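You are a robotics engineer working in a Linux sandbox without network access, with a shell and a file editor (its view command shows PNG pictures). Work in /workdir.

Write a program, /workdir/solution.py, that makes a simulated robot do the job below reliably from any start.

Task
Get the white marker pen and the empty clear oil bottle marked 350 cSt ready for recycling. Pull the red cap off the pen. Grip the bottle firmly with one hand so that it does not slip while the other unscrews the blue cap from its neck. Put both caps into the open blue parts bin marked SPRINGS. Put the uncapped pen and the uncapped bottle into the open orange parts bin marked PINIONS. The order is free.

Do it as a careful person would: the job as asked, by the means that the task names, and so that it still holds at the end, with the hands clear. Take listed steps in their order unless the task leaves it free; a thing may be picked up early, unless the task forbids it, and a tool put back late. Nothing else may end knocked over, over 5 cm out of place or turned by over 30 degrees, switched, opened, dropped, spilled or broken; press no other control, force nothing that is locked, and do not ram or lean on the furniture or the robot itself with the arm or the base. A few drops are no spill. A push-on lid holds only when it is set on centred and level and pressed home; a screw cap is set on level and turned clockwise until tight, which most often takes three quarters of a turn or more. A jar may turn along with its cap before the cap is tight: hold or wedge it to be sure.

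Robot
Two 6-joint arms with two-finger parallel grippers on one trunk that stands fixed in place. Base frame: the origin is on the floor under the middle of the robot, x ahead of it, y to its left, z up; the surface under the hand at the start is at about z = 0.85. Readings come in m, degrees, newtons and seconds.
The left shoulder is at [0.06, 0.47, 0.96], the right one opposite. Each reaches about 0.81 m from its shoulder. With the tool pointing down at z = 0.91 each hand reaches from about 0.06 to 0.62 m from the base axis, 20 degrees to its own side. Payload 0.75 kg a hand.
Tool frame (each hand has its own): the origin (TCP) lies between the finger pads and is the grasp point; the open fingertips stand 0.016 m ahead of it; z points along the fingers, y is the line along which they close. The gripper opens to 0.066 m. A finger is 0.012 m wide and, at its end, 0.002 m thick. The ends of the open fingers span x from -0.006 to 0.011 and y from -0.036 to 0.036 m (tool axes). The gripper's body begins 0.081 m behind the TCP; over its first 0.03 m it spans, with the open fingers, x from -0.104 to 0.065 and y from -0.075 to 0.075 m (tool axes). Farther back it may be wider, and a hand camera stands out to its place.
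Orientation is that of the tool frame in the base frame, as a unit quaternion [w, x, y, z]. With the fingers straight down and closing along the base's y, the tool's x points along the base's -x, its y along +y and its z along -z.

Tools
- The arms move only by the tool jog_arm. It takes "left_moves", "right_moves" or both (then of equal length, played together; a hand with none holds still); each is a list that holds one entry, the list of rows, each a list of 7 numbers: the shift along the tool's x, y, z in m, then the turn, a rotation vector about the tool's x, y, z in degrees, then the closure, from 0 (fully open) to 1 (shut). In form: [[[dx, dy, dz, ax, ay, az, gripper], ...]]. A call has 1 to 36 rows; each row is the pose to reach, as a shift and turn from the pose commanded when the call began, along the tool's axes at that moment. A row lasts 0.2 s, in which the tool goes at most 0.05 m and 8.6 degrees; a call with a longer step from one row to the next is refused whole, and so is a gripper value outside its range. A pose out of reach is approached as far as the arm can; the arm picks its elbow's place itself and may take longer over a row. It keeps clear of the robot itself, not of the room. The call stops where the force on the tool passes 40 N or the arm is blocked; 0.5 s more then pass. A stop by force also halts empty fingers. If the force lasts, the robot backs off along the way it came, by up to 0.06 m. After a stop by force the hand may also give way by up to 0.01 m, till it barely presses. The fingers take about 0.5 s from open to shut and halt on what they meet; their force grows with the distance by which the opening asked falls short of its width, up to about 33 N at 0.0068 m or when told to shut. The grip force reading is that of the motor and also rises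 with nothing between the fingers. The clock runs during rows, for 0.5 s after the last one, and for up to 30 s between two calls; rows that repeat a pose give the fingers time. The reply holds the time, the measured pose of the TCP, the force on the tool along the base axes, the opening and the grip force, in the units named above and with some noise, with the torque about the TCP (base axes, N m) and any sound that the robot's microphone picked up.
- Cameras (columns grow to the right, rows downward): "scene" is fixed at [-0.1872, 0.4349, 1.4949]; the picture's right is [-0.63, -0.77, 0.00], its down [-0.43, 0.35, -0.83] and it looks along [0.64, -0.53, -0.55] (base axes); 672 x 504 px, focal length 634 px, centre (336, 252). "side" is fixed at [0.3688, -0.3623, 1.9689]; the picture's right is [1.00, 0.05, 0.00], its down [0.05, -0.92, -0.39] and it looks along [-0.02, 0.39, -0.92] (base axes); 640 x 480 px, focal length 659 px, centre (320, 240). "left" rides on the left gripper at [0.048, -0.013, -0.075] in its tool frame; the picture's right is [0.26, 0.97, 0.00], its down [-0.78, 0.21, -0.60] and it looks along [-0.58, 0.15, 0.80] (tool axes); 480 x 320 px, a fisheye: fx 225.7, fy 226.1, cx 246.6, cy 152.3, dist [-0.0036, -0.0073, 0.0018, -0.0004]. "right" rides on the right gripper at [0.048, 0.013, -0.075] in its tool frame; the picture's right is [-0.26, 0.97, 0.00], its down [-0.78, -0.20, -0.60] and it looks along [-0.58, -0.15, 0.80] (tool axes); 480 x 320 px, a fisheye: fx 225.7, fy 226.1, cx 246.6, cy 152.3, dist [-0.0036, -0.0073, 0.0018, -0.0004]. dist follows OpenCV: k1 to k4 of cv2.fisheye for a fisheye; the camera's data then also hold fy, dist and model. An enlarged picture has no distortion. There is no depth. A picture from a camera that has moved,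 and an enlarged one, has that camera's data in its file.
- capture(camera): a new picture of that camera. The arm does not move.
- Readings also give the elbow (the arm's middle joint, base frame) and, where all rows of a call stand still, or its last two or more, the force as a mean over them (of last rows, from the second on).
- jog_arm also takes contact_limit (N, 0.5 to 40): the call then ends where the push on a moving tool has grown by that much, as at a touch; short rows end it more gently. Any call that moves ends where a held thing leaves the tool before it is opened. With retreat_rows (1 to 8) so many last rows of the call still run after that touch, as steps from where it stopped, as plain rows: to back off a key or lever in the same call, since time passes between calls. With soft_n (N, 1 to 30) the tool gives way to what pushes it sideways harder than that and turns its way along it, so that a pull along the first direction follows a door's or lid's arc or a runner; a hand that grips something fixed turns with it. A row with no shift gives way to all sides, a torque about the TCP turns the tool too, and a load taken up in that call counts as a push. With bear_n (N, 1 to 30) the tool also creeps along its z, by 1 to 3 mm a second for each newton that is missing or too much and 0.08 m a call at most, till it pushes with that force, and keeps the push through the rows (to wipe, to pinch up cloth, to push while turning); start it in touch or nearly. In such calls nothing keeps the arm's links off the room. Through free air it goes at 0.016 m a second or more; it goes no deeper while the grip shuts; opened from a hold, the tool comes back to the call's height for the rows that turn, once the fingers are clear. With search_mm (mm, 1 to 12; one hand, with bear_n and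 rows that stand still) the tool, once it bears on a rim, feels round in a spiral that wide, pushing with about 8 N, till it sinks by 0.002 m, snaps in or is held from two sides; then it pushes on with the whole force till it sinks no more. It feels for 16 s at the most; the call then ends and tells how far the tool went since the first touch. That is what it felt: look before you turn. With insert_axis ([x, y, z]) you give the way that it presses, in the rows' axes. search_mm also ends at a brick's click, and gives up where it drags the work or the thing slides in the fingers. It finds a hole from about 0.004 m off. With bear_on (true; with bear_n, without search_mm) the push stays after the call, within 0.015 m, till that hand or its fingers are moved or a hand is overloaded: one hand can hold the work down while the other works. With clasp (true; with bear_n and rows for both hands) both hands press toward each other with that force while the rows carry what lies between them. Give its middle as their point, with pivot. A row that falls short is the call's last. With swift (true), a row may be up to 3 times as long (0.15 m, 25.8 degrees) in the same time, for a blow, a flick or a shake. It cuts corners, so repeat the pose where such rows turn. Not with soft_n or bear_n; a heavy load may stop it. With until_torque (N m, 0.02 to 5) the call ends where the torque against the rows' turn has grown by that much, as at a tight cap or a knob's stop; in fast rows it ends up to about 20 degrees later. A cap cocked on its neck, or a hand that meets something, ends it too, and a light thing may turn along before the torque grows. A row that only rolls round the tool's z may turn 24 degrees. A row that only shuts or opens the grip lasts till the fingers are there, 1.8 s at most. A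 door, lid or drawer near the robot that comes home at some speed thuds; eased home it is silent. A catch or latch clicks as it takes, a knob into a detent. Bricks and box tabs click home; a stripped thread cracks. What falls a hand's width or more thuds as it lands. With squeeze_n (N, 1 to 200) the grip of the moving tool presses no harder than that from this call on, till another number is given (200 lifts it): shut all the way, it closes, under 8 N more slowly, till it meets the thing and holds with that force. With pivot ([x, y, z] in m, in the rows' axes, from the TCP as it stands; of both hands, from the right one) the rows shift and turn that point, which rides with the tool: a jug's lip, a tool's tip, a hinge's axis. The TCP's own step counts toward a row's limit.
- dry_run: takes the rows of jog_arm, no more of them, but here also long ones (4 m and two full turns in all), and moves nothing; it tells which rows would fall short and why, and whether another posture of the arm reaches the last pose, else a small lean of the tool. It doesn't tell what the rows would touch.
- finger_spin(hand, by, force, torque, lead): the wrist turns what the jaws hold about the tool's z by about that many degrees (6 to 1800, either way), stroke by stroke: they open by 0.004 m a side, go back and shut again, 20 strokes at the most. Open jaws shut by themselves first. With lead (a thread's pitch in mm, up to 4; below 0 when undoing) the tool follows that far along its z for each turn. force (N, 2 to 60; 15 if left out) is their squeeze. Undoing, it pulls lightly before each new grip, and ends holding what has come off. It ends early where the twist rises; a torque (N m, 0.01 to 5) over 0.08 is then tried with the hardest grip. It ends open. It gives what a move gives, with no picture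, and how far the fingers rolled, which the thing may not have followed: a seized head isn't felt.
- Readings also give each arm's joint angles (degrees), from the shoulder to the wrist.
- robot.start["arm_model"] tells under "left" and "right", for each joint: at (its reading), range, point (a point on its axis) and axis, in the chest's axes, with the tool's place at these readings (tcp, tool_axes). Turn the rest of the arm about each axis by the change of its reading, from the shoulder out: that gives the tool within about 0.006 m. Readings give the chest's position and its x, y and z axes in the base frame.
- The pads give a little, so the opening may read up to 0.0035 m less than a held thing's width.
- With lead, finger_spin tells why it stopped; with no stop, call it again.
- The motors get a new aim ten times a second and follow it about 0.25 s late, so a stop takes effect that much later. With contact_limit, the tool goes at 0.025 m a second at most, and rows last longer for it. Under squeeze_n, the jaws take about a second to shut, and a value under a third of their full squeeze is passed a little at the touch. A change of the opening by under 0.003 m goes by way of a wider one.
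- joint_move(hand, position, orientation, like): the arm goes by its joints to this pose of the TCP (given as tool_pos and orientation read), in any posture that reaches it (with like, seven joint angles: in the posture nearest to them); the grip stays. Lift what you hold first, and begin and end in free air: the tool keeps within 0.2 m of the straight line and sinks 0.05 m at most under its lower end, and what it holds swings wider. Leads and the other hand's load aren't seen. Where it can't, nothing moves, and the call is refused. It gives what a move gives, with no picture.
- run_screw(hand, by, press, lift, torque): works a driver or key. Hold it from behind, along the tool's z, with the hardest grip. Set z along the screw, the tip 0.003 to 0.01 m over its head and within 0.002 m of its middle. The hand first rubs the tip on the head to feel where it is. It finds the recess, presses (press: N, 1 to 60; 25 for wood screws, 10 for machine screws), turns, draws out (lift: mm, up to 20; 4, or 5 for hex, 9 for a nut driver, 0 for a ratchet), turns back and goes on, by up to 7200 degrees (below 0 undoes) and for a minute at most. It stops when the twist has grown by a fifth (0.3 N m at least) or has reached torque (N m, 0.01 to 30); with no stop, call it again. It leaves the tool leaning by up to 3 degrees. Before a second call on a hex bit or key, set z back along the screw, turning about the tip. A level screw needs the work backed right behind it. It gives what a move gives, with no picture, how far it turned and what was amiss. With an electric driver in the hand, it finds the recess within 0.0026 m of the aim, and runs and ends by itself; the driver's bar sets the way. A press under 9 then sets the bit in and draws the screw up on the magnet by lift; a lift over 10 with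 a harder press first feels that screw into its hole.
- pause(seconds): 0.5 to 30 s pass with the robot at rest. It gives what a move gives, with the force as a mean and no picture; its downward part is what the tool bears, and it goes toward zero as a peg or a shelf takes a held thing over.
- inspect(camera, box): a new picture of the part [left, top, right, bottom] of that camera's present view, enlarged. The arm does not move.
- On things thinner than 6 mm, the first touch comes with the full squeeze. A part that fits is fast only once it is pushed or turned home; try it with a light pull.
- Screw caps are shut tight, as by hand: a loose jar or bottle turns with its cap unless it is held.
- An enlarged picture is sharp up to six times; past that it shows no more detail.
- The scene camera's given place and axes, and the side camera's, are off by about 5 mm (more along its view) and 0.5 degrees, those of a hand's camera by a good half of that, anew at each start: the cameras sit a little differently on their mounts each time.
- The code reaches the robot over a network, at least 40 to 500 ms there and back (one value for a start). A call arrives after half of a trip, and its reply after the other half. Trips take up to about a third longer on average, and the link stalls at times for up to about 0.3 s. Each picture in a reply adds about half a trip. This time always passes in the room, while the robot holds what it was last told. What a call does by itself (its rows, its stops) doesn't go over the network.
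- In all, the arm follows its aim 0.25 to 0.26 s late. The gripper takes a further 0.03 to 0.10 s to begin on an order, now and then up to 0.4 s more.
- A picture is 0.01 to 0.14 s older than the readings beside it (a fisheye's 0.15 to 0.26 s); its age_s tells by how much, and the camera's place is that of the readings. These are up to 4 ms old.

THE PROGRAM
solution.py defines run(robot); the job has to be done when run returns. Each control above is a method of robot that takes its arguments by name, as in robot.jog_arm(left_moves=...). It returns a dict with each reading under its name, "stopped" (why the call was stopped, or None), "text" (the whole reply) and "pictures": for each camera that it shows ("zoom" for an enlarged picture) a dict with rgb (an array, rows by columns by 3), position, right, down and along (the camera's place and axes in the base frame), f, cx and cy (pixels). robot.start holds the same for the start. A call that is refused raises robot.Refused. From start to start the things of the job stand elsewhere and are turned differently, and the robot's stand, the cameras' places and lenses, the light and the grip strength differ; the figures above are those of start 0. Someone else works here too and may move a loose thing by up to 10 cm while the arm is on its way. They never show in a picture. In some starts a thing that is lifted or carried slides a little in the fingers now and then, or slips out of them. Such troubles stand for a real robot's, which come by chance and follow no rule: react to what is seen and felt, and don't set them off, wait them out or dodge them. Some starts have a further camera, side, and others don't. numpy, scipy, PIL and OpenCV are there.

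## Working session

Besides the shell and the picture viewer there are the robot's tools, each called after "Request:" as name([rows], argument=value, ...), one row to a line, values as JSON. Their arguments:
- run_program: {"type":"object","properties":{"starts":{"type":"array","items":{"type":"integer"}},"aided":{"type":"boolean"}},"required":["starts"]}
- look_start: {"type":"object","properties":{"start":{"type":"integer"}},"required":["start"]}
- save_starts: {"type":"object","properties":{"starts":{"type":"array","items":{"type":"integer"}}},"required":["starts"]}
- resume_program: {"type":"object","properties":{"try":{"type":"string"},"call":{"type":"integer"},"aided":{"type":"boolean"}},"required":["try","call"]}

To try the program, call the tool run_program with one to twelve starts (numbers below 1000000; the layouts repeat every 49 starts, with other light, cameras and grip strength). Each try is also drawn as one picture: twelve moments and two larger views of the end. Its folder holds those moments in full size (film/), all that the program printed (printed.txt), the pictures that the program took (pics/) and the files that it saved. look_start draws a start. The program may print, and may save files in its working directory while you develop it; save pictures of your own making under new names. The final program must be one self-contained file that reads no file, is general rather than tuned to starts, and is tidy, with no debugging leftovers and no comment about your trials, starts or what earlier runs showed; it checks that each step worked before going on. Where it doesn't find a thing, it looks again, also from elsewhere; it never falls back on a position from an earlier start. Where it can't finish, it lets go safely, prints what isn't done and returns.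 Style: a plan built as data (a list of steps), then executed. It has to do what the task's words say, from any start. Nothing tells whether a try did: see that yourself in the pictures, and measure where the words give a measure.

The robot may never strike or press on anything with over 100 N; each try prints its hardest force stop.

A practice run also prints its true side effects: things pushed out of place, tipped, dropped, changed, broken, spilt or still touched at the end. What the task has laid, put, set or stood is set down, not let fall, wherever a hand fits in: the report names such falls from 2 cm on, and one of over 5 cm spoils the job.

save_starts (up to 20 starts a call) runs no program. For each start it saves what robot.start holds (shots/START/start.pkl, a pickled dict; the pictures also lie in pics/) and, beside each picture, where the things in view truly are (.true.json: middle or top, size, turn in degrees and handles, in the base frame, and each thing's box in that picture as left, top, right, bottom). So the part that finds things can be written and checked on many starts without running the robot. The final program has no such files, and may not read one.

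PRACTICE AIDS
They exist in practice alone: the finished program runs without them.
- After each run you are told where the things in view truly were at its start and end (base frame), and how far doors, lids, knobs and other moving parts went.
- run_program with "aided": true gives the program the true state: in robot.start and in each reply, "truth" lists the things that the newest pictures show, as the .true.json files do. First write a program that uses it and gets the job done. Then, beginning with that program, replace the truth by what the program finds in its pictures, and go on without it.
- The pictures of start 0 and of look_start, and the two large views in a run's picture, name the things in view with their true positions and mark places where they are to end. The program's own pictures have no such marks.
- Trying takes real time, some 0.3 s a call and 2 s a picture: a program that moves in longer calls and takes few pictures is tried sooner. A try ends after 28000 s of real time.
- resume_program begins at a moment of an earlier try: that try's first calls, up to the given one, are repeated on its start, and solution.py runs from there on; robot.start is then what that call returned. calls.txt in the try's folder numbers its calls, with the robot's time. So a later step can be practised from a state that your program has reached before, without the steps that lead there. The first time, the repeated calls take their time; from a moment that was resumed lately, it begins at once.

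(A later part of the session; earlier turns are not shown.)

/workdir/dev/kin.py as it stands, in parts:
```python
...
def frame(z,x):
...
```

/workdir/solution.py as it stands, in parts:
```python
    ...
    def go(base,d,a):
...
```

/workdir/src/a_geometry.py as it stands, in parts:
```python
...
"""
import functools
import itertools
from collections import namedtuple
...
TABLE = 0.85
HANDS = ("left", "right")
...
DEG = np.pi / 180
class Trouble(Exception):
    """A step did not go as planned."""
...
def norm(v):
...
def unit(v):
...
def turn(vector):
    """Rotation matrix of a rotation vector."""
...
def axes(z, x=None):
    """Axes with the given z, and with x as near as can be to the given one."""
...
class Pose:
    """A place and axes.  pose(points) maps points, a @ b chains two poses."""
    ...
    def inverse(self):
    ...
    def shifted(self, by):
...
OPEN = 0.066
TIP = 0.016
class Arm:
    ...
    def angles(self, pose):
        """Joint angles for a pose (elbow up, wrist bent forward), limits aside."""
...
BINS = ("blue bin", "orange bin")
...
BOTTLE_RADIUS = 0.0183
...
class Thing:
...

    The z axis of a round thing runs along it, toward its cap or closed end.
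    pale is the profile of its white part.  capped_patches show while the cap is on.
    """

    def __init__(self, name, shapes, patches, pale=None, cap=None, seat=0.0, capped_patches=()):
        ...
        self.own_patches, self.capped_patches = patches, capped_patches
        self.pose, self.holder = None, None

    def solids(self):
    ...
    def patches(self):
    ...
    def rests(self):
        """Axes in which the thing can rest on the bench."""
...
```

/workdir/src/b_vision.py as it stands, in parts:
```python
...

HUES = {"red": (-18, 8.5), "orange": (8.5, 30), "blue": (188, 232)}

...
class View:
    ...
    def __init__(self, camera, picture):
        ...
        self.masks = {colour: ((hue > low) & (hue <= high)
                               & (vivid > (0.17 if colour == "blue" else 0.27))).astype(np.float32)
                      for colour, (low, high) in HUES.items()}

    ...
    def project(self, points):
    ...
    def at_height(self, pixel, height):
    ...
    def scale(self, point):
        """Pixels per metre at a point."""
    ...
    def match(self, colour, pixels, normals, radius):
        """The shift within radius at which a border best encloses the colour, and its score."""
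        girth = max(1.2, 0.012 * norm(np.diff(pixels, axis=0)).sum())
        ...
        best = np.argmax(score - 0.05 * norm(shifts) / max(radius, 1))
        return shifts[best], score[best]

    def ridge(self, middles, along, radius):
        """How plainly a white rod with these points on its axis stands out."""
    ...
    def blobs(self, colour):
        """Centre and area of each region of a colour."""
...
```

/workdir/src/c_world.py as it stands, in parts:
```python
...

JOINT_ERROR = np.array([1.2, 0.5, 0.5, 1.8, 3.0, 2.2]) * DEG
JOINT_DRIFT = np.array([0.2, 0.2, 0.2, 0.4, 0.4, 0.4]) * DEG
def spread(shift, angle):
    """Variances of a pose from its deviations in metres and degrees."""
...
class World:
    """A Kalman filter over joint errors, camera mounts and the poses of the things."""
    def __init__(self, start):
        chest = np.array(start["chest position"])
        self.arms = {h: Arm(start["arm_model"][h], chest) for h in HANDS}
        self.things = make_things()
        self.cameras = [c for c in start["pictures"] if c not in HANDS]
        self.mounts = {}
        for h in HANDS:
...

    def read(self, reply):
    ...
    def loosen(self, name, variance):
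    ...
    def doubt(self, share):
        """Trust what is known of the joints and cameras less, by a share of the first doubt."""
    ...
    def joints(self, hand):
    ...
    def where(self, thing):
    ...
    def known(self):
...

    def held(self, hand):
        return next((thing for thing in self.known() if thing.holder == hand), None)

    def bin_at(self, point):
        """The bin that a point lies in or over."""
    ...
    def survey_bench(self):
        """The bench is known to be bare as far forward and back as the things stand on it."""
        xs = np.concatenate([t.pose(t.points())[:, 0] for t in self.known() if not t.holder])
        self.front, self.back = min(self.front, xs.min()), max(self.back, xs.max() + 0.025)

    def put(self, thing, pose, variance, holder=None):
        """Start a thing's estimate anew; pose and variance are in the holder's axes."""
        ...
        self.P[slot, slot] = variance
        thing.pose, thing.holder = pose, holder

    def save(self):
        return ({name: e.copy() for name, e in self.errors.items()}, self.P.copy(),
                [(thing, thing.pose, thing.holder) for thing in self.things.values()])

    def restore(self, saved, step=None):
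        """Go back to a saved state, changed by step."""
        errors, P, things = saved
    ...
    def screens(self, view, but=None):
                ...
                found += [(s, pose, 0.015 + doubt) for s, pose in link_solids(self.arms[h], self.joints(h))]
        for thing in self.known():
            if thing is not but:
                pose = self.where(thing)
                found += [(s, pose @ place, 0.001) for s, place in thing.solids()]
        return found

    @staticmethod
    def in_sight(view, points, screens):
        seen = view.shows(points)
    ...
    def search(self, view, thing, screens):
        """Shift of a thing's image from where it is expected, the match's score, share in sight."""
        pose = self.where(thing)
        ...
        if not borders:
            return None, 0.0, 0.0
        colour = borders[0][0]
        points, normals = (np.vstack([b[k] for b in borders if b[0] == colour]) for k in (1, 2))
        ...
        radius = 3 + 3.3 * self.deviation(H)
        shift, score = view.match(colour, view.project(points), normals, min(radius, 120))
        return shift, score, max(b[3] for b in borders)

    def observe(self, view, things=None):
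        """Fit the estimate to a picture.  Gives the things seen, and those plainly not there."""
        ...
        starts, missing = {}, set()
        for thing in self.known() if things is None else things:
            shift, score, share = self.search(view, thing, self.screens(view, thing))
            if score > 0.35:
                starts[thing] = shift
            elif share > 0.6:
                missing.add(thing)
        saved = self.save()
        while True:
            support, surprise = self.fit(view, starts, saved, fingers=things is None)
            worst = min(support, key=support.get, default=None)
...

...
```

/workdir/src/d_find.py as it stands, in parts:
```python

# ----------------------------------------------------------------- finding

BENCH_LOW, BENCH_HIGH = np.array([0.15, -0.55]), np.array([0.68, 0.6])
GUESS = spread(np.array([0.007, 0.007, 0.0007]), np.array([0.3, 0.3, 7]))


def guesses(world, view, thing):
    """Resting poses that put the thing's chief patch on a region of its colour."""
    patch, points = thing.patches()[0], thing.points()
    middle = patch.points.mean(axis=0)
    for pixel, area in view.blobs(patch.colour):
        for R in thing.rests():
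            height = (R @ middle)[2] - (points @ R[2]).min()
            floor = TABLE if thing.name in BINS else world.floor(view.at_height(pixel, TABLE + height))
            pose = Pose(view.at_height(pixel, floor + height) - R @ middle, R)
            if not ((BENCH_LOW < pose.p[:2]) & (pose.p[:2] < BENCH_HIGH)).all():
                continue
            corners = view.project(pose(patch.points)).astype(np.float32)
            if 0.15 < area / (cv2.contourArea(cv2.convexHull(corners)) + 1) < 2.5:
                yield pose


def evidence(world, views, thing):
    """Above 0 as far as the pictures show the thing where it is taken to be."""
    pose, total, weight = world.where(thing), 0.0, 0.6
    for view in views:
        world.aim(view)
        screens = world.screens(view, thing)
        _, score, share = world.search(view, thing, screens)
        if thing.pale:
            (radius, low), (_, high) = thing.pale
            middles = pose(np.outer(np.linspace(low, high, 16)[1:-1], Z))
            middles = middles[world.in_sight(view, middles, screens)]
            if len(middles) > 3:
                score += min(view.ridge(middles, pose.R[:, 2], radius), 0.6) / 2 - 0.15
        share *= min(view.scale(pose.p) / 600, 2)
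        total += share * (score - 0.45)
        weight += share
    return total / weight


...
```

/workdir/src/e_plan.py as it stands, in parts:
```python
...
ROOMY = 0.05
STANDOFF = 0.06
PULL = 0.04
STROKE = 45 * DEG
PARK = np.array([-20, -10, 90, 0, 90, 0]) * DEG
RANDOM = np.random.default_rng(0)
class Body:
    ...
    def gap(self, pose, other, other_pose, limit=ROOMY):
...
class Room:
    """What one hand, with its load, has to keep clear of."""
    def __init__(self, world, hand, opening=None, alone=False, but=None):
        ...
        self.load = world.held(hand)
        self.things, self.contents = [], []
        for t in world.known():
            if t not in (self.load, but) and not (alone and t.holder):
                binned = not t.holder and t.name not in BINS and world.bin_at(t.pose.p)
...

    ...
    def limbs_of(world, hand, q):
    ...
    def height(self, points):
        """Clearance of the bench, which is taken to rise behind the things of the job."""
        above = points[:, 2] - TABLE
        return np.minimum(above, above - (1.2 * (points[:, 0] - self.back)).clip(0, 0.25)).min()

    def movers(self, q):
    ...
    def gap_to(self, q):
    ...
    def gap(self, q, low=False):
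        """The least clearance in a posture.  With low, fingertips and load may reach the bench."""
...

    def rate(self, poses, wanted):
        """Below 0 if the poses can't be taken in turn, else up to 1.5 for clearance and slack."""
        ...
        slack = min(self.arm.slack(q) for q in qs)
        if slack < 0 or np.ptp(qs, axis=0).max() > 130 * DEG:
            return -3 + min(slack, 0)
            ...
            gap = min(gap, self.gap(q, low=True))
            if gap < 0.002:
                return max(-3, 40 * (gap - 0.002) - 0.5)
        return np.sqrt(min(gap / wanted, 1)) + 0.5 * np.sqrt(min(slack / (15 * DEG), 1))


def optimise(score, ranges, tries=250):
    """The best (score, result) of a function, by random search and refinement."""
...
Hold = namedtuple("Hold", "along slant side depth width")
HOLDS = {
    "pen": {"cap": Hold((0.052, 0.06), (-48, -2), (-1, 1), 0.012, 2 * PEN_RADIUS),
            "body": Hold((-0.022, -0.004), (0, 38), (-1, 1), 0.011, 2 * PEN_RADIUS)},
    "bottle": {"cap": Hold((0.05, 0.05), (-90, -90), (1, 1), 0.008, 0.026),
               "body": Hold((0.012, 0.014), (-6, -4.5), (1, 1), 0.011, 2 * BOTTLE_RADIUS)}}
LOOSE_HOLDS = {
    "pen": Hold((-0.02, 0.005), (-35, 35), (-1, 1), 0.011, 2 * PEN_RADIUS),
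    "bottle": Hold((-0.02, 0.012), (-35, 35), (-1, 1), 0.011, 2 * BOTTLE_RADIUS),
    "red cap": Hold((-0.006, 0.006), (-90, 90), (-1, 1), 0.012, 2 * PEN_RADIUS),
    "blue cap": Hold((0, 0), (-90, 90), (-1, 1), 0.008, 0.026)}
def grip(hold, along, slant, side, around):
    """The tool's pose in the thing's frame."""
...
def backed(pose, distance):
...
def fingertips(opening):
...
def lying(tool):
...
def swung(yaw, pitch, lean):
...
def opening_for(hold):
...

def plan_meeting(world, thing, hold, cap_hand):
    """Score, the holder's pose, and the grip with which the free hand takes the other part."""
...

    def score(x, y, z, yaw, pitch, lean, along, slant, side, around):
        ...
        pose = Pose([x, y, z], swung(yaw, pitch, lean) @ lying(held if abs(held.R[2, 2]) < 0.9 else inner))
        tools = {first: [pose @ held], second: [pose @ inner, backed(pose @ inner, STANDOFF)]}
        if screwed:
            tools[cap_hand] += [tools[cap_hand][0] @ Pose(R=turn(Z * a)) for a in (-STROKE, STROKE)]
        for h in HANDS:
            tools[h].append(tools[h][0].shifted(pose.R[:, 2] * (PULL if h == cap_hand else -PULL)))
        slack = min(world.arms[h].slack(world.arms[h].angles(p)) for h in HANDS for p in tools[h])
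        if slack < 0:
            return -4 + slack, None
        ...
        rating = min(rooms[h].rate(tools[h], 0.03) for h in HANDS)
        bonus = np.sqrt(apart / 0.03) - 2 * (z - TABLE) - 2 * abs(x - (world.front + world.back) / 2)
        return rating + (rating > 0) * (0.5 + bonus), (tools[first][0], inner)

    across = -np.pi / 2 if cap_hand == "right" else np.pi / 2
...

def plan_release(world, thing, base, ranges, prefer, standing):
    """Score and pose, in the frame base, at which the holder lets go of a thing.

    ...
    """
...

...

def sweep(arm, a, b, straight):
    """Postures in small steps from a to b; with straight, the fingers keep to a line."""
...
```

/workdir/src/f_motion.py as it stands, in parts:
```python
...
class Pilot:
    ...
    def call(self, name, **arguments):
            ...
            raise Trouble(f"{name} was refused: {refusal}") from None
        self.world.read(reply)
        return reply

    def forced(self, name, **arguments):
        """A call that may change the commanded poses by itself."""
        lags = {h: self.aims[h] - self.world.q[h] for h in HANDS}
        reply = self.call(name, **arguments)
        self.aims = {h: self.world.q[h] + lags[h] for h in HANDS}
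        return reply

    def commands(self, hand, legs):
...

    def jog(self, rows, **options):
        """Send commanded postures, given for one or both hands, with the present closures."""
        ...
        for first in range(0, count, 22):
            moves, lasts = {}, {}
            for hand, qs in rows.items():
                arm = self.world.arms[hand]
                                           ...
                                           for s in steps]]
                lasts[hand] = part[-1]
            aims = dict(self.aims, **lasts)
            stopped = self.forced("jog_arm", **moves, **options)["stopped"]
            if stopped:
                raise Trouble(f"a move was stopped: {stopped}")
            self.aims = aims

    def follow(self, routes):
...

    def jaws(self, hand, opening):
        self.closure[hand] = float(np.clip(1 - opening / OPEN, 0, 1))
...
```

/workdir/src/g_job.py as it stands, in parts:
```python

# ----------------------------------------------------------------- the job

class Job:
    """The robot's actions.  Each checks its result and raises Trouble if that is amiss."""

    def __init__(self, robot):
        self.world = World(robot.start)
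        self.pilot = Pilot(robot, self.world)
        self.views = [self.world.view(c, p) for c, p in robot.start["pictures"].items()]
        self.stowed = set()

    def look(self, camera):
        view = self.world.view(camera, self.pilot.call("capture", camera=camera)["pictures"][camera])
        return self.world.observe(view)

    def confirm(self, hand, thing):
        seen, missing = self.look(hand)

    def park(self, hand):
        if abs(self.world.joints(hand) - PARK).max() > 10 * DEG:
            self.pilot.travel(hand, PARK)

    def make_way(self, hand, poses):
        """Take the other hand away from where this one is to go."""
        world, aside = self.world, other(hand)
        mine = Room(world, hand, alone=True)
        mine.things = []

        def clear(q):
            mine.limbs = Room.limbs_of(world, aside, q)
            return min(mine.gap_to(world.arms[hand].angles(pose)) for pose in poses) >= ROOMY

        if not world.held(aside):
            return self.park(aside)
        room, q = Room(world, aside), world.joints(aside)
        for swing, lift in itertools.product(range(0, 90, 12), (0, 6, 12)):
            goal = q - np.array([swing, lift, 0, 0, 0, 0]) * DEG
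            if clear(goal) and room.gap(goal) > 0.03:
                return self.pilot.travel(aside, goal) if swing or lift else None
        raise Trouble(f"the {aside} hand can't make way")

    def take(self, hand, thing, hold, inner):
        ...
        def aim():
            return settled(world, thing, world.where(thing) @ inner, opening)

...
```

```bash
cd /workdir && python3 - <<'EOF'
def edit(p,*pairs):
    s=open(p).read()
    for a,b in pairs:
        assert s.count(a)==1,(p,a,s.count(a))
        s=s.replace(a,b)
    open(p,'w').write(s)
edit('src/a_geometry.py',
("        self.pose, self.holder = None, None\n","        self.pose, self.holder, self.lost = None, None, True\n"),
("    pale is the profile of its white part.  capped_patches show while the cap is on.\n",
 "    pale is the profile of its white part.  capped_patches show while the cap is on.\n    A lost thing keeps its last pose till it is found again.\n"))
edit('src/b_vision.py',
('"blue": (188, 232)','"blue": (192, 232)'),
('(0.17 if colour == "blue" else 0.27)','(0.135 if colour == "blue" else 0.22)'),
('''"""The shift within radius at which a border best encloses the colour, and its score."""''',
 '''"""The shift within radius at which a border best encloses the colour.

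        With it come its score and the share of the border that has the colour inside.
        """'''),
("return shifts[best], score[best]","return shifts[best], score[best], inside[best].mean()"))
edit('src/c_world.py',
("JOINT_ERROR =","Match = namedtuple(\"Match\", \"shift score filled share\")\n\nJOINT_ERROR ="),
('''    def held(self, hand):''','''    def separate(self):
        """The things, but for caps that are still on."""
        return [t for t in self.things.values() if all(t is not u.cap for u in self.things.values())]

    def held(self, hand):'''),
('''        xs = np.concatenate([t.pose(t.points())[:, 0] for t in self.known() if not t.holder])
        self.front, self.back = min(self.front, xs.min()), max(self.back, xs.max() + 0.025)
''','''        for thing in self.known():
            xs = thing.pose(thing.points())[:, 0]
            self.front, self.back = min(self.front, xs.min()), max(self.back, xs.max() + 0.025)
'''),
('''        thing.pose, thing.holder = pose, holder

    def save''','''        thing.pose, thing.holder = pose, holder

    def let_go(self, thing, pose):
        """Note that a thing has come to rest below a pose."""
        drop = pose(thing.points())[:, 2].min() - self.floor(pose.p)
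        self.put(thing, pose.shifted(-Z * drop), spread(np.array([0.006, 0.006, 0.003]), 5))

    def save'''),
('''            if thing is not but:
                pose = self.where(thing)
                found += [(s, pose @ place, 0.001) for s, place in thing.solids()]
''','''            pose = self.where(thing)
            if thing is not but and not thing.lost:
                found += [(s, pose @ place, 0.001) for s, place in thing.solids()]
            elif thing is but and thing.seat:
                found.append((thing.own_solids[0], pose, 0.0))
'''),
('''        """Shift of a thing's image from where it is expected, the match's score, share in sight."""''',
 '''        """Match a thing's image near where it is expected."""'''),
("            return None, 0.0, 0.0\n","            return Match(None, 0.0, 0.0, 0.0)\n"),
('''        shift, score = view.match(colour, view.project(points), normals, min(radius, 120))
        return shift, score, max(b[3] for b in borders)
''','''        return Match(*view.match(colour, view.project(points), normals, min(radius, 120)),
                     max(b[3] for b in borders))
'''),
('''        for thing in self.known() if things is None else things:
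            shift, score, share = self.search(view, thing, self.screens(view, thing))
            if score > 0.35:
                starts[thing] = shift
            elif share > 0.6:
                missing.add(thing)
''','''        for thing in things or [t for t in self.known() if not t.lost]:
            match = self.search(view, thing, self.screens(view, thing))
            if match.score > 0.38:
                starts[thing] = match.shift
            elif match.share > 0.6 and match.filled < 0.75:
                missing.add(thing)
'''),
("fingers=things is None","fingers=not things"))
open('src/d_find.py','w').write('''

# ----------------------------------------------------------------- finding

BENCH_LOW, BENCH_HIGH = np.array([0.15, -0.55]), np.array([0.68, 0.6])
RESTING = spread(np.array([0.007, 0.007, 0.0007]), np.array([0.3, 0.3, 7]))
GRIPPED = spread(np.array([0.002, 0.0003, 0.002]), np.array([0.7, 3, 0.7]))


def resting_guesses(world, view, thing):
    """Resting poses that put the thing's chief patch on a region of its colour."""
    patch, points = thing.patches()[0], thing.points()
    middle, screens = patch.points.mean(axis=0), world.screens(view, thing)
    for pixel, area in view.blobs(patch.colour):
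        for R in thing.rests():
            height = (R @ middle)[2] - (points @ R[2]).min()
            floor = TABLE if thing.name in BINS else world.floor(view.at_height(pixel, TABLE + height))
            pose = Pose(view.at_height(pixel, floor + height) - R @ middle, R)
            if not ((BENCH_LOW < pose.p[:2]) & (pose.p[:2] < BENCH_HIGH)).all():
                continue
            corners = view.project(pose(patch.points)).astype(np.float32)
            if 0.15 < area / (cv2.contourArea(cv2.convexHull(corners)) + 1) < 2.5:
                world.put(thing, pose, RESTING * (6 if thing.name in BINS else 1))
                match = world.search(view, thing, screens)
                if match.score > 0.38:
                    spot = view.at_height(view.project(pose(middle)) + match.shift, floor + height)
                    yield match.score + 0.2 * match.share, pose.shifted(spot - pose(middle))


def gripped_guesses(world, view, thing):
    """Poses to which a held thing may have slid or swivelled between the fingers."""
    last = thing.pose
    for angle, slide in itertools.product(range(-60, 61, 15), (-0.02, -0.01, 0, 0.01, 0.02)):
        pose = Pose(R=turn(Y * angle * DEG)) @ last @ Pose(Z * slide)
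        world.put(thing, pose, 3 * GRIPPED, thing.holder)
        match = world.search(view, thing, world.screens(view, thing))
        if match.score > 0.38:
            yield match.score + 0.2 * match.share - 0.002 * abs(angle) - 3 * abs(slide), pose


def paleness(world, view, thing):
    """From -1 to 1: how plainly a picture shows the thing's white part; 0 if it can't tell."""
    if not thing.pale:
        return 0.0
    (radius, low), (_, high) = thing.pale
    pose = world.where(thing)
    middles = pose(np.outer(np.linspace(low, high, 16)[1:-1], Z))
    near = middles + 1.1 * radius * unit(np.cross(pose.R[:, 2], np.cross(view.eye.p - middles, pose.R[:, 2])))
    middles = middles[world.in_sight(view, near, world.screens(view, thing))]
    return min(view.ridge(middles, pose.R[:, 2], radius) / 0.3 - 1, 1) if len(middles) > 3 else 0.0


def evidence(world, views, thing):
    """Above 0 as far as the pictures show the thing where it is taken to be."""
    total, weight = 0.0, 0.6
    for view in views:
        world.aim(view)
        match = world.search(view, thing, world.screens(view, thing))
        share = match.share * min(view.scale(world.where(thing).p) / 600, 2)
        total += share * (match.score + 0.15 * paleness(world, view, thing) - 0.45)
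        weight += share
    return total / weight


def find(world, views, thing):
    """Place a thing where the pictures, all of this moment, show it best.

    Tells whether they show it.  If they don't, the estimate stays as it was.
    """
    saved, last, holder = world.save(), thing.pose, thing.holder
    outcomes = [(evidence(world, views, thing) + 0.03, saved)] if last else []
    guesses, tried = [], []
    for view in views:
        world.restore(saved)
        world.aim(view)
        if holder in (None, view.camera):
            source = gripped_guesses if holder else resting_guesses
            guesses += [(score, pose, view) for score, pose in source(world, view, thing)]
    near = (0.004, 10 * DEG) if holder else (0.025, 50 * DEG)
    for _, pose, first in sorted(guesses, key=lambda entry: -entry[0]):
        if len(tried) == 10 or any(np.less(pose.apart(earlier), near).all() for earlier in tried):
            continue
        tried.append(pose)
        world.restore(saved)
        world.put(thing, pose, 3 * GRIPPED if holder else RESTING, holder)
        if any([world.observe(view, [thing])[0] for view in sorted(views, key=lambda v: v is not first)]):
            way = norm(thing.pose.p - last.p) if last else 0.0
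            outcomes.append((evidence(world, views, thing) - max(0, way - 0.15) / 2, world.save()))
    score, state = max(outcomes, key=lambda entry: entry[0], default=(0, saved))
    world.restore(state if score > 0.07 else saved)
    return score > 0.07
''')
edit('src/e_plan.py',
("STROKE = 45 * DEG","STROKE = 170 * DEG"),
('''        self.things, self.contents = [], []
''','''        self.things, self.contents = [], []
        self.spots = np.array([t.pose.p[:2] for t in world.known() if not t.holder]).reshape(-1, 1, 2)
'''),
('''        """Clearance of the bench, which is taken to rise behind the things of the job."""
        above = points[:, 2] - TABLE
        return np.minimum(above, above - (1.2 * (points[:, 0] - self.back)).clip(0, 0.25)).min()
''','''        """Clearance of the bench, which is taken to rise behind its bare front and the things."""
        behind = points[:, 0] - self.back
        for spot in self.spots[self.spots[:, 0, 0] > self.back - 0.02]:
            behind = np.minimum(behind, norm(points[:, :2] - spot) - 0.06)
        return (points[:, 2] - TABLE - (1.2 * behind).clip(0, 0.25)).min()
'''),
("np.ptp(qs, axis=0).max() > 130 * DEG","abs(np.diff(qs, axis=0)).max() > 100 * DEG"),
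('''        tools = {first: [pose @ held], second: [pose @ inner, backed(pose @ inner, STANDOFF)]}
        if screwed:
            tools[cap_hand] += [tools[cap_hand][0] @ Pose(R=turn(Z * a)) for a in (-STROKE, STROKE)]
        for h in HANDS:
            tools[h].append(tools[h][0].shifted(pose.R[:, 2] * (PULL if h == cap_hand else -PULL)))
        slack = min(world.arms[h].slack(world.arms[h].angles(p)) for h in HANDS for p in tools[h])
''','''        tools = {first: [pose @ held], second: [backed(pose @ inner, STANDOFF), pose @ inner]}
        if screwed:
            tools[cap_hand] += [tools[cap_hand][-1] @ Pose(R=turn(-Z * STROKE * k / 4)) for k in range(1, 5)]
        for h in HANDS:
            tools[h].append(tools[h][-1].shifted(pose.R[:, 2] * (PULL if h == cap_hand else -PULL)))
        qs = [(world.arms[h], world.arms[h].angles(p)) for h in HANDS for p in tools[h]]
        slack = min(arm.slack(q) for arm, q in qs)
'''),
('''        bonus = np.sqrt(apart / 0.03) - 2 * (z - TABLE) - 2 * abs(x - (world.front + world.back) / 2)
        return rating + (rating > 0) * (0.5 + bonus), (tools[first][0], inner)
''','''        bend = min(min(q[2] for _, q in qs) / (75 * DEG), 1)
        bonus = np.sqrt(apart / 0.03) + bend - 2 * (z - TABLE) - 2 * abs(x - (world.front + world.back) / 2)
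        return rating + (rating > 0) * max(bonus, 0), (tools[first][0], inner)
'''))
s=open('src/e_plan.py').read()
a=s.index("def plan_release("); b=s.index("def sweep(")
s=s[:a]+'''def plan_release(world, thing, target):
    """Score and pose at which the holder lets go of a thing: in a bin, or with none on the bench.

    In a bin the pose is given in the bin's frame.
    """
    hand, held, points = thing.holder, thing.pose.inverse(), thing.points()
    opening, long = world.opening[hand] + RELEASE, thing.seat > 0
    room = Room(world, hand, opening, alone=True)
    if abs(held.R[2, 2]) > 0.75 and not long:
        level = axes(-np.sign(held.R[2, 2]) * Z).T
    elif thing.name == "bottle" and not target:
        level = np.eye(3)
    else:
        level = lying(held)
    if target:
        base, ranges = target.pose, [(-0.035, 0.035), (-0.012, 0.012) if long else (-0.05, 0.05)]
    else:
        base, ranges = Pose(), [(world.front + 0.04, world.back - 0.04), (-0.3, 0.3)]

    def liking(pose):
        """The pen goes along a side of its bin to leave room; the bench's middle suits both hands."""
        if not target:
            return -2 * abs(pose.p[1])
        return 25 * min(abs(pose.p[0]), 0.028) - abs(pose.R[0, 2]) if thing.name == "pen" else 0

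    def score(x, y, lift, yaw, pitch, lean):
        pose = base @ Pose([x, y, 0], swung(yaw, pitch, lean) @ level)
        lowest = min(pose(points)[:, 2].min(), (pose @ held)(fingertips(opening))[:, 2].min())
        pose = pose.shifted(Z * (world.floor(pose.p) + lift - lowest))
        fall = pose.p[2] - world.floor(pose.p) + (points @ level[2]).min()
        if fall > 0.017 or world.bin_at(pose.p) is not target:
            return -4 - fall, None
        tool = pose @ held
        rating = room.rate([tool, tool.shifted(Z * 0.025), tool.shifted(Z * STANDOFF)], 0.012 if target else 0.03)
        inner = base.inverse() @ pose
        return rating + (rating > 0) * max(1 - 25 * fall + liking(inner), 0), inner

    tall = np.ptp(points @ level[2]) > 0.05
    pitch, lean = (1, 1) if tall else (8, 35) if long else (30, 35)
    lifts = (0.001, 0.002) if tall else (0.002, 0.017)
    return optimise(score, [*ranges, lifts, (-np.pi, np.pi), (-pitch, pitch), (-lean, lean)], 500)


'''+s[b:]
s=s.replace("PULL = 0.04\n","PULL = 0.04\nRELEASE = 0.009\n")
open('src/e_plan.py','w').write(s)
edit('src/f_motion.py',
('''        self.world.read(reply)
        return reply

    def forced(self, name, **arguments):
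        """A call that may change the commanded poses by itself."""
        lags = {h: self.aims[h] - self.world.q[h] for h in HANDS}
        reply = self.call(name, **arguments)
        self.aims = {h: self.world.q[h] + lags[h] for h in HANDS}
        return reply
''','''        self.world.read(reply)
        self.heard += str(reply.get("heard", ""))
        return reply
'''),
('''for h in HANDS}

    def call''','''for h in HANDS}
        self.heard = ""

    def call'''),
('''            moves, lasts = {}, {}
''','''            moves = {}
'''),
('''                lasts[hand] = part[-1]
            aims = dict(self.aims, **lasts)
            stopped = self.forced("jog_arm", **moves, **options)["stopped"]
            if stopped:
                raise Trouble(f"a move was stopped: {stopped}")
            self.aims = aims
''','''                aims[hand] = part[-1]
            stopped = self.call("jog_arm", **moves)["stopped"]
            if stopped:
                self.aims.update({hand: self.world.q[hand].copy() for hand in rows})
                raise Trouble(f"a move was stopped: {stopped}")
            self.aims.update(aims)
'''),
("            moves = {}\n","            moves, aims = {}, {}\n"),
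("def jog(self, rows, **options):","def jog(self, rows):"),
('''    def jaws(self''','''    def shove(self, shifts, roll=0.0):
        """Shift the commands, and roll them about the fingers, wherever the hands have got to."""
        count = int(max(3, abs(roll) / (8 * DEG) + 1, max(map(norm, shifts.values())) / 0.01 + 1))
        rows = {}
        for hand, shift in shifts.items():
            arm = self.world.arms[hand]
            start = arm.pose(self.aims[hand])
            rows[hand] = [arm.angles(start.shifted(t * shift) @ Pose(R=turn(Z * t * roll)))
                          for t in np.linspace(0, 1, count + 1)[1:]]
        self.jog(rows)

    def jaws(self'''))
open('src/g_job.py','w').write('''

# ----------------------------------------------------------------- the job

LOOKOUTS = [("left", 0.05, 0.22), ("right", -0.05, 0.22), ("left", 0.3, 0.22), ("right", -0.3, 0.22),
            ("left", 0.15, 0.32), ("right", -0.15, 0.32)]


class Job:
    """The robot's actions.  Each checks its result and raises Trouble if that is amiss."""

    def __init__(self, robot):
        self.world = World(robot.start)
        self.pilot = Pilot(robot, self.world)
        views = [self.world.view(camera, picture) for camera, picture in robot.start["pictures"].items()]
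        for view in views:
            self.world.observe(view)
        self.seek(views)
        self.world.survey_bench()

    # Looking

    def capture(self, camera):
        return self.world.view(camera, self.pilot.call("capture", camera=camera)["pictures"][camera])

    def seek(self, views, suspects=()):
        """Find the lost and the suspect things anew.  What lies in a bin moves with it."""
        world = self.world
        for thing in world.separate():
            if thing.lost or thing in suspects:
                before = thing.pose
                contents = [t for t in world.known() if t is not thing and self.lies_in(t, thing)]
                thing.lost = not find(world, views, thing) and not thing.holder
                for content in contents if not thing.lost and thing.pose.apart(before)[0] > 0.008 else []:
                    moved = Pose(thing.pose.p, axes(Z, thing.pose.R[:, 0] * np.sign(thing.pose.R[:, 0] @ before.R[:, 0])))
                    world.let_go(content, moved @ before.inverse() @ content.pose)

    def look(self, cameras, *needed):
        """Look with some cameras, and with all if a thing is not where it should be."""
        world, views, seen, suspects = self.world, [], set(), set()
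        for camera in list(cameras) + [c for c in world.cameras + list(HANDS) if c not in cameras]:
            if len(views) == len(cameras) and not suspects and seen.issuperset(needed):
                return
            views.append(self.capture(camera))
            shown, missing = world.observe(views[-1])
            seen |= shown
            suspects |= missing | {t for t in needed if t in shown and not t.holder and camera in HANDS
                                   and paleness(world, views[-1], t) < -0.3}
        if suspects:
            world.doubt(0.01)
        self.seek(views, suspects | set(needed) - seen)

    def confirm(self, hand, thing):
        """Check with a hand's camera that a thing is still where the plan has it."""
        before = self.world.where(thing)
        self.look([hand], thing)
        after = self.world.where(thing)
        axis = 0 if thing.name in BINS else 2
        if thing.lost or norm(after.p - before.p) > 0.025 or after.R[:, axis] @ before.R[:, axis] < 0.96:
            raise Trouble(f"the {thing.name} is not where it was")

    def check_load(self, hand):
        """Check that a hand still has its load, and see how that lies between the fingers now."""
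        thing = self.world.held(hand)
        if self.is_empty(hand):
            raise Trouble(f"the {thing.name} has slipped out of the {hand} hand")
        self.world.loosen(thing.name, GRIPPED)
        self.look([hand])

    def locate(self, *things):
        """Make sure of where things are, looking from other places if need be."""
        world = self.world
        self.look(world.cameras, *[t for t in world.separate() if t.lost])
        for hand, y, height in [(h, None, None) for h in HANDS] + LOOKOUTS:
            if any(thing.lost for thing in things) and not world.held(hand):
                lookout = Pose([0.33, y, TABLE + height], turn(Y * np.pi)) if height else None
                with contextlib.suppress(Trouble):
                    self.park(other(hand))
                    self.pilot.travel(hand, world.arms[hand].angles(lookout) if lookout else PARK, OPEN)
                self.look([hand], *things)
        for thing in things:
            if thing.lost:
                raise Trouble(f"the {thing.name} is nowhere to be seen")

    def is_empty(self, hand):
        return self.world.opening[hand] < 0.006

    def lies_in(self, thing, container):
        return not (thing.lost or thing.holder) and self.world.bin_at(thing.pose.p) is container

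    # Moving out of the way

    def park(self, hand):
        if not self.world.held(hand) and abs(self.world.joints(hand) - PARK).max() > 10 * DEG:
            self.pilot.travel(hand, PARK)

    def make_way(self, hand, poses):
        """Take the other hand away from where this one is to go."""
        world, aside = self.world, other(hand)
        if not world.held(aside):
            return self.park(aside)
        mine, room = Room(world, hand, alone=True), Room(world, aside)
        for swing, lift in itertools.product(range(0, 90, 12), (0, 6, 12)):
            goal = world.joints(aside) - np.array([swing, lift, 0, 0, 0, 0]) * DEG
            mine.limbs = Room.limbs_of(world, aside, goal)
            if (min(mine.gap_to(world.arms[hand].angles(pose)) for pose in poses) >= ROOMY
                    and room.gap(goal) > 0.03):
                return self.pilot.travel(aside, goal) if swing or lift else None
        raise Trouble(f"the {aside} hand can't make way")

    def withdraw(self, hand):
        """Take a hand out from among the things: back along its fingers or up, whichever is freer."""
        world, arm = self.world, self.world.arms[hand]
        room, tool = Room(world, hand), world.tool(hand)
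        if room.gap(world.joints(hand)) < 0.02:
            def freedom(way):
                qs = [arm.angles(tool.shifted(way * t)) for t in (0.2, 0.5, 1)]
                return sum(map(room.gap, qs)) + min(0, arm.slack(qs[-1]))
            ways = [STANDOFF * unit(share * Z - (1 - share) * tool.R[:, 2]) for share in (0.1, 0.5, 1)]
            self.pilot.glide(hand, tool.shifted(max(ways, key=freedom)), tries=1)

    def recover(self):
        """After trouble: note what has slipped, and free the hands."""
        world = self.world
        for hand in HANDS:
            thing = world.held(hand)
            if thing and self.is_empty(hand):
                world.let_go(thing, world.where(thing))
                thing.lost = True
        for hand in sorted(HANDS, key=lambda h: world.held(h) is not None):
            with contextlib.suppress(Trouble):
                if not world.held(hand) and self.pilot.closure[hand] == 1:
                    self.pilot.jaws(hand, world.opening[hand] + RELEASE)
                self.withdraw(hand)

    # Gripping and letting go

    def take(self, hand, thing, hold, inner):
        """Bring a hand to a grip on a thing, looking on the way, and shut it."""
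        world, pilot, opening = self.world, self.pilot, opening_for(hold)

        def aim(distance):
            return backed(settled(world, thing, world.where(thing) @ inner, opening), distance)

        self.make_way(hand, [aim(0), aim(STANDOFF)]) if not thing.holder else None
        pilot.travel(hand, world.arms[hand].angles(aim(STANDOFF)), opening)
        for distance in (0.03, 0.01):
            self.confirm(hand, thing)
            if Room(world, hand, but=thing).rate([aim(0), aim(distance)], 0.02, -0.002) < 0:
                raise Trouble(f"the way to the {thing.name} is not free")
            pilot.glide(hand, aim(distance), 0.001 + distance / 10)
        pilot.glide(hand, aim(0), 0.0015, 3)
        self.shut(hand, thing, hold)

    def shut(self, hand, thing, hold):
        self.pilot.jaws(hand, 0)
        if not hold.width - 0.0045 < self.world.opening[hand] < hold.width + 0.003:
            raise Trouble(f"the {hand} hand did not get the {thing.name}")

    def attach(self, hand, thing, pose):
        """Note that a thing, last seen at pose, now lies centred between a hand's fingers."""
        inner = self.world.tool(hand).inverse() @ pose
        inner = Pose(inner.p * [1, 0, 1], axes(inner.R[:, 2] * [1, 0, 1], inner.R[:, 0]))
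        self.world.put(thing, inner, GRIPPED, hand)
        thing.lost = False

    def fetch(self, thing, options, sequel):
        """Pick a thing up by the first good (hand, hold) from which the sequel can be planned."""
        world, choices = self.world, []
        for hand, hold in options:
            score, inner = plan_pick(world, hand, thing, hold)
            if score > 0 and not world.held(hand):
                saved, opening = world.save(), world.opening[hand]
                thing.pose, thing.holder, world.opening[hand] = inner.inverse(), hand, hold.width
                score += 10 * (sequel()[0] > 0)
                world.restore(saved)
                world.opening[hand] = opening
                choices.append((score - 0.15 * len(choices), hand, hold, inner))
                if score > 12.1:
                    break
        if not choices:
            raise Trouble(f"neither hand can get at the {thing.name}")
        _, hand, hold, inner = max(choices, key=lambda choice: choice[0])
        self.take(hand, thing, hold, inner)
        self.attach(hand, thing, thing.pose)
        self.pilot.glide(hand, world.tool(hand).shifted(Z * (0.07 if world.bin_at(world.where(thing).p) else 0.03)))
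        self.check_load(hand)

    def planned(self, thing, sequel):
        """The plan of the sequel for a held thing, which is set down for another grip if there is none."""
        for _ in range(2):
            score, plan = sequel()
            if score > 0:
                return plan
        self.set_down(thing)
        raise Trouble(f"the {thing.name} needs another grip")

    def set_down(self, thing):
        score, pose = plan_release(self.world, thing, None)
        if score < 0:
            raise Trouble(f"no room to set the {thing.name} down")
        self.release(thing, None, pose)

    def release(self, thing, target, inner):
        """Lower a held thing to a pose in a bin or on the bench, let go and draw back."""
        world, pilot, hand = self.world, self.pilot, thing.holder
        grip_then = thing.pose

        def aim(height):
            return ((target.pose @ inner if target else inner) @ thing.pose.inverse()).shifted(Z * height)

        def check():
            world.loosen(thing.name, GRIPPED)
            self.confirm(hand, target) if target else self.look([hand])
            if self.is_empty(hand) or np.greater(thing.pose.apart(grip_then), (0.012, 15 * DEG)).any():
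                raise Trouble(f"the {thing.name} has slid in the fingers")

        self.make_way(hand, [aim(0), aim(STANDOFF)])
        pilot.travel(hand, world.arms[hand].angles(aim(STANDOFF + 0.01)))
        for height in (0.045, 0.012):
            check()
            pilot.glide(hand, aim(height), 0.002 + height / 30)
        check()
        pilot.glide(hand, aim(0), 0.002, 3)
        if self.is_empty(hand):
            raise Trouble(f"the {thing.name} has slipped out of the {hand} hand")
        pose, tool = world.where(thing), aim(0)
        pilot.jaws(hand, world.opening[hand] + RELEASE)
        world.let_go(thing, pose)
        pilot.glide(hand, tool.shifted(Z * 0.03), tries=1)
        pilot.glide(hand, tool.shifted(Z * (STANDOFF + 0.015)), tries=1)

    # Taking caps off

    def apart(self, axis, cap_hand):
        return (self.world.tool(cap_hand).p - self.world.tool(other(cap_hand)).p) @ axis

    def pull(self, thing, cap_hand):
        """Draw the hands apart till the cap is well clear; either arm may have to do most of it."""
        axis = self.world.where(thing).R[:, 2]
        start = self.apart(axis, cap_hand)
        for share in (1, 0.3, 1.7, 0.3):
            lack = 2 * PULL - (self.apart(axis, cap_hand) - start)
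            if lack < 0.025 or any(map(self.is_empty, HANDS)):
                return
            with contextlib.suppress(Trouble):
                self.pilot.shove({cap_hand: axis * lack * share / 2, other(cap_hand): -axis * lack * (1 - share / 2)})
        raise Trouble(f"the cap does not come off the {thing.name}")

    def unscrew(self, thing, cap_hand):
        """Turn the cap stroke by stroke under a light pull, till it comes away."""
        world, pilot, holder = self.world, self.pilot, other(cap_hand)
        hold, tension = HOLDS[thing.name]["cap"], 0.02
        inner = world.where(thing).inverse() @ world.tool(cap_hand)
        for _ in range(5):
            axis = world.where(thing).R[:, 2]
            start = self.apart(axis, cap_hand)
            try:
                pilot.shove({holder: -axis * tension, cap_hand: axis * 0.002})
                pilot.shove({cap_hand: 0 * axis}, -STROKE)
                if self.apart(axis, cap_hand) - start < 0.006:
                    pilot.shove({holder: axis * tension, cap_hand: -axis * 0.002})
            except Trouble:
                tension *= 0.7
            if self.apart(axis, cap_hand) - start > 0.006 or any(map(self.is_empty, HANDS)):
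                return
            pilot.jaws(cap_hand, opening_for(hold))
            back = world.joints(cap_hand)
            back[5] = world.arms[cap_hand].angles(world.where(thing) @ inner)[5]
            pilot.follow({cap_hand: [sweep(world.arms[cap_hand], world.joints(cap_hand), back, False)]})
            self.confirm(cap_hand, thing)
            pilot.glide(cap_hand, world.where(thing) @ grip(hold, *centred(hold, inner)), 0.0015, 3)
            self.shut(cap_hand, thing, hold)
        raise Trouble(f"the cap does not come off the {thing.name}")

    def sort_out(self, thing, cap_hand, inners):
        """After a pull, note which hand has what.  inners: the thing's pose in each hand before it."""
        world, cap, holder = self.world, thing.cap, other(cap_hand)
        seated = Pose(Z * thing.seat)
        thing.cap = None
        self.attach(holder, thing, world.tool(holder) @ inners[holder])
        self.attach(cap_hand, cap, world.tool(cap_hand) @ inners[cap_hand] @ seated)
        full = [hand for hand in HANDS if not self.is_empty(hand)]
        if len(full) < 2:
            joined = "pop" not in self.pilot.heard
            if full:
                lacking, place = (cap, seated) if full == [holder] else (thing, Pose())
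                world.put(lacking, inners[full[0]] @ place, 2 * GRIPPED, full[0])
                view = self.capture(full[0])
                match = world.search(view, lacking, world.screens(view, lacking))
                joined = match.score > 0.5 if match.share > 0.4 else joined
                self.attach(other(full[0]), lacking, world.where(lacking))
            if joined:
                hand = (full or [holder])[0]
                thing.cap, cap.pose, cap.holder = cap, None, None
                self.attach(hand, thing, world.tool(hand) @ inners[hand])
            raise Trouble(f"a hand has lost its hold on the {thing.name}")

    # The steps of the plan

    def uncap(self, thing):
        world, pilot, holds = self.world, self.pilot, HOLDS[thing.name]
        bins = [world.things[name] for name in BINS]
        self.locate(thing, *bins)
        nearer = HANDS[int(bins[0].pose.p[1] < bins[1].pose.p[1])]

        def roles():
            """The hand that gets the cap, and the hold that is left for the free hand."""
            by_cap = thing.pose.inverse().p[2] > thing.seat - 0.015
            return (thing.holder, holds["body"]) if by_cap else (other(thing.holder), holds["cap"])

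        def sequel():
            return plan_meeting(world, thing, *roles())

        if not thing.holder:
            self.fetch(thing, [(hand if part == "cap" else other(hand), holds[part])
                               for hand in (nearer, other(nearer)) for part in holds], sequel)
        first, (cap_hand, hold) = thing.holder, roles()
        self.park(other(first))
        tool, inner = self.planned(thing, sequel)
        pose = tool @ thing.pose
        pilot.travel(first, world.arms[first].angles(tool))
        pilot.glide(first, tool)
        self.check_load(first)
        if np.greater(world.where(thing).apart(pose), (0.02, 12 * DEG)).any():
            raise Trouble(f"the {thing.name} has slid in the fingers")
        self.take(other(first), thing, hold, inner)
        pose, pilot.heard = world.where(thing), ""
        inners = {hand: world.tool(hand).inverse() @ pose for hand in HANDS}
        self.attach(other(cap_hand), thing, pose)
        if thing.name == "bottle":
            self.unscrew(thing, cap_hand)
        self.pull(thing, cap_hand)
        self.sort_out(thing, cap_hand, inners)
        for hand in HANDS:
            self.check_load(hand)

    def stow(self, thing, target):
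        self.locate(thing, target)

        def sequel():
            return plan_release(self.world, thing, target)

        if not self.lies_in(thing, target):
            if not thing.holder:
                hands = HANDS if target.pose.p[1] > 0 else HANDS[::-1]
                self.fetch(thing, [(hand, LOOSE_HOLDS[thing.name]) for hand in hands], sequel)
            hand = thing.holder
            self.release(thing, target, self.planned(thing, sequel))
            self.look([hand], target)
        if not self.lies_in(thing, target):
            raise Trouble(f"the {thing.name} is not in the {target.name}")


# ---------------------------------------------------------------- the plan

Step = namedtuple("Step", "action names")

PLAN = [
    Step("uncap", ["pen"]),
    Step("stow", ["red cap", "blue bin"]),
    Step("stow", ["pen", "orange bin"]),
    Step("uncap", ["bottle"]),
    Step("stow", ["blue cap", "blue bin"]),
    Step("stow", ["bottle", "orange bin"]),
]
ATTEMPTS = 6


def state(job, step):
    """A step is done, due, or waits for a cap to come off."""
    thing, *rest = [job.world.things[name] for name in step.names]
    if step.action == "uncap":
        return "due" if thing.cap else "done"
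    if thing.cap or thing not in job.world.separate():
        return "waiting"
    return "done" if job.lies_in(thing, *rest) else "due"


def work(job, attempts):
    """Do the steps that are due, those first whose thing is in a hand."""
    things = job.world.things
    while due := [k for k, step in enumerate(PLAN) if state(job, step) == "due" and attempts[k] < ATTEMPTS]:
        k = min(due, key=lambda k: things[PLAN[k].names[0]].holder is None)
        step = PLAN[k]
        attempts[k] += 1
        try:
            getattr(job, step.action)(*[things[name] for name in step.names])
        except Trouble as trouble:
            print(f"{step.action} {step.names[0]}: {trouble}")
            job.recover()
            if attempts[k] == ATTEMPTS and things[step.names[0]].holder:
                with contextlib.suppress(Trouble):
                    job.set_down(things[step.names[0]])


def run(robot):
    job, attempts = Job(robot), [0] * len(PLAN)
    for _ in range(3):
        work(job, attempts)
        for hand in HANDS:
            with contextlib.suppress(Trouble):
                job.park(hand)
        job.look(job.world.cameras)
        undone = [step for step in PLAN if state(job, step) != "done"]
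        if not undone:
            print("Done: both caps are in the blue bin, the pen and the bottle in the orange bin.")
            return
    for step in undone:
        print("Not done:", step.action, " in the ".join(step.names))
''')
edit('src/a_geometry.py',("import functools\n","import contextlib\nimport functools\n"))
edit('src/e_plan.py',
("def plan_meeting(world, thing, hold, cap_hand):","def plan_meeting(world, thing, cap_hand, hold):"),
("def rate(self, poses, wanted):","def rate(self, poses, wanted, least=0.002):"),
('''            if gap < 0.002:
                return max(-3, 40 * (gap - 0.002) - 0.5)
        return np.sqrt(min(gap / wanted, 1))''','''            if gap < least:
                return max(-3, 40 * (gap - least) - 0.5)
        return np.sqrt(np.clip(gap / wanted, 0, 1))'''),
('''    "bottle": {"cap": Hold((0.05, 0.05), (-90, -90), (1, 1), 0.008, 0.026),
               "body": Hold((0.012, 0.014), (-6, -4.5), (1, 1), 0.011, 2 * BOTTLE_RADIUS)}}''',
'''    "bottle": {"body": Hold((0.012, 0.014), (-6, -4.5), (1, 1), 0.011, 2 * BOTTLE_RADIUS),
               "cap": Hold((0.05, 0.05), (-90, -90), (1, 1), 0.008, 0.026)}}'''))
edit('src/g_job.py',
("world.where(thing) @ grip(hold, *centred(hold, inner))","world.where(thing) @ inner"),
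("        inner = world.where(thing).inverse() @ world.tool(cap_hand)\n",
 "        across = world.tool(cap_hand).R[:, 0] @ world.where(thing).R\n        inner = Pose(Z * (thing.seat + TIP - hold.depth), axes(-Z, across))\n"))
EOF
python3 build.py && python3 -c "
import sys; sys.path.insert(0,'dev'); import main" && sed -n '/^def grip/,/^def backed/p' src/e_plan.py
```

```text
def grip(hold, along, slant, side, around):
    """The tool's pose in the thing's frame."""
    inward = heading(around)
    z = np.cos(slant * DEG) * inward + np.sin(slant * DEG) * Z
    y = np.copysign(1, side) * np.cross(Z, inward)
    return Pose(Z * along - z * (TIP - hold.depth), axes(z, np.cross(y, z)))


def backed(pose, distance):
```

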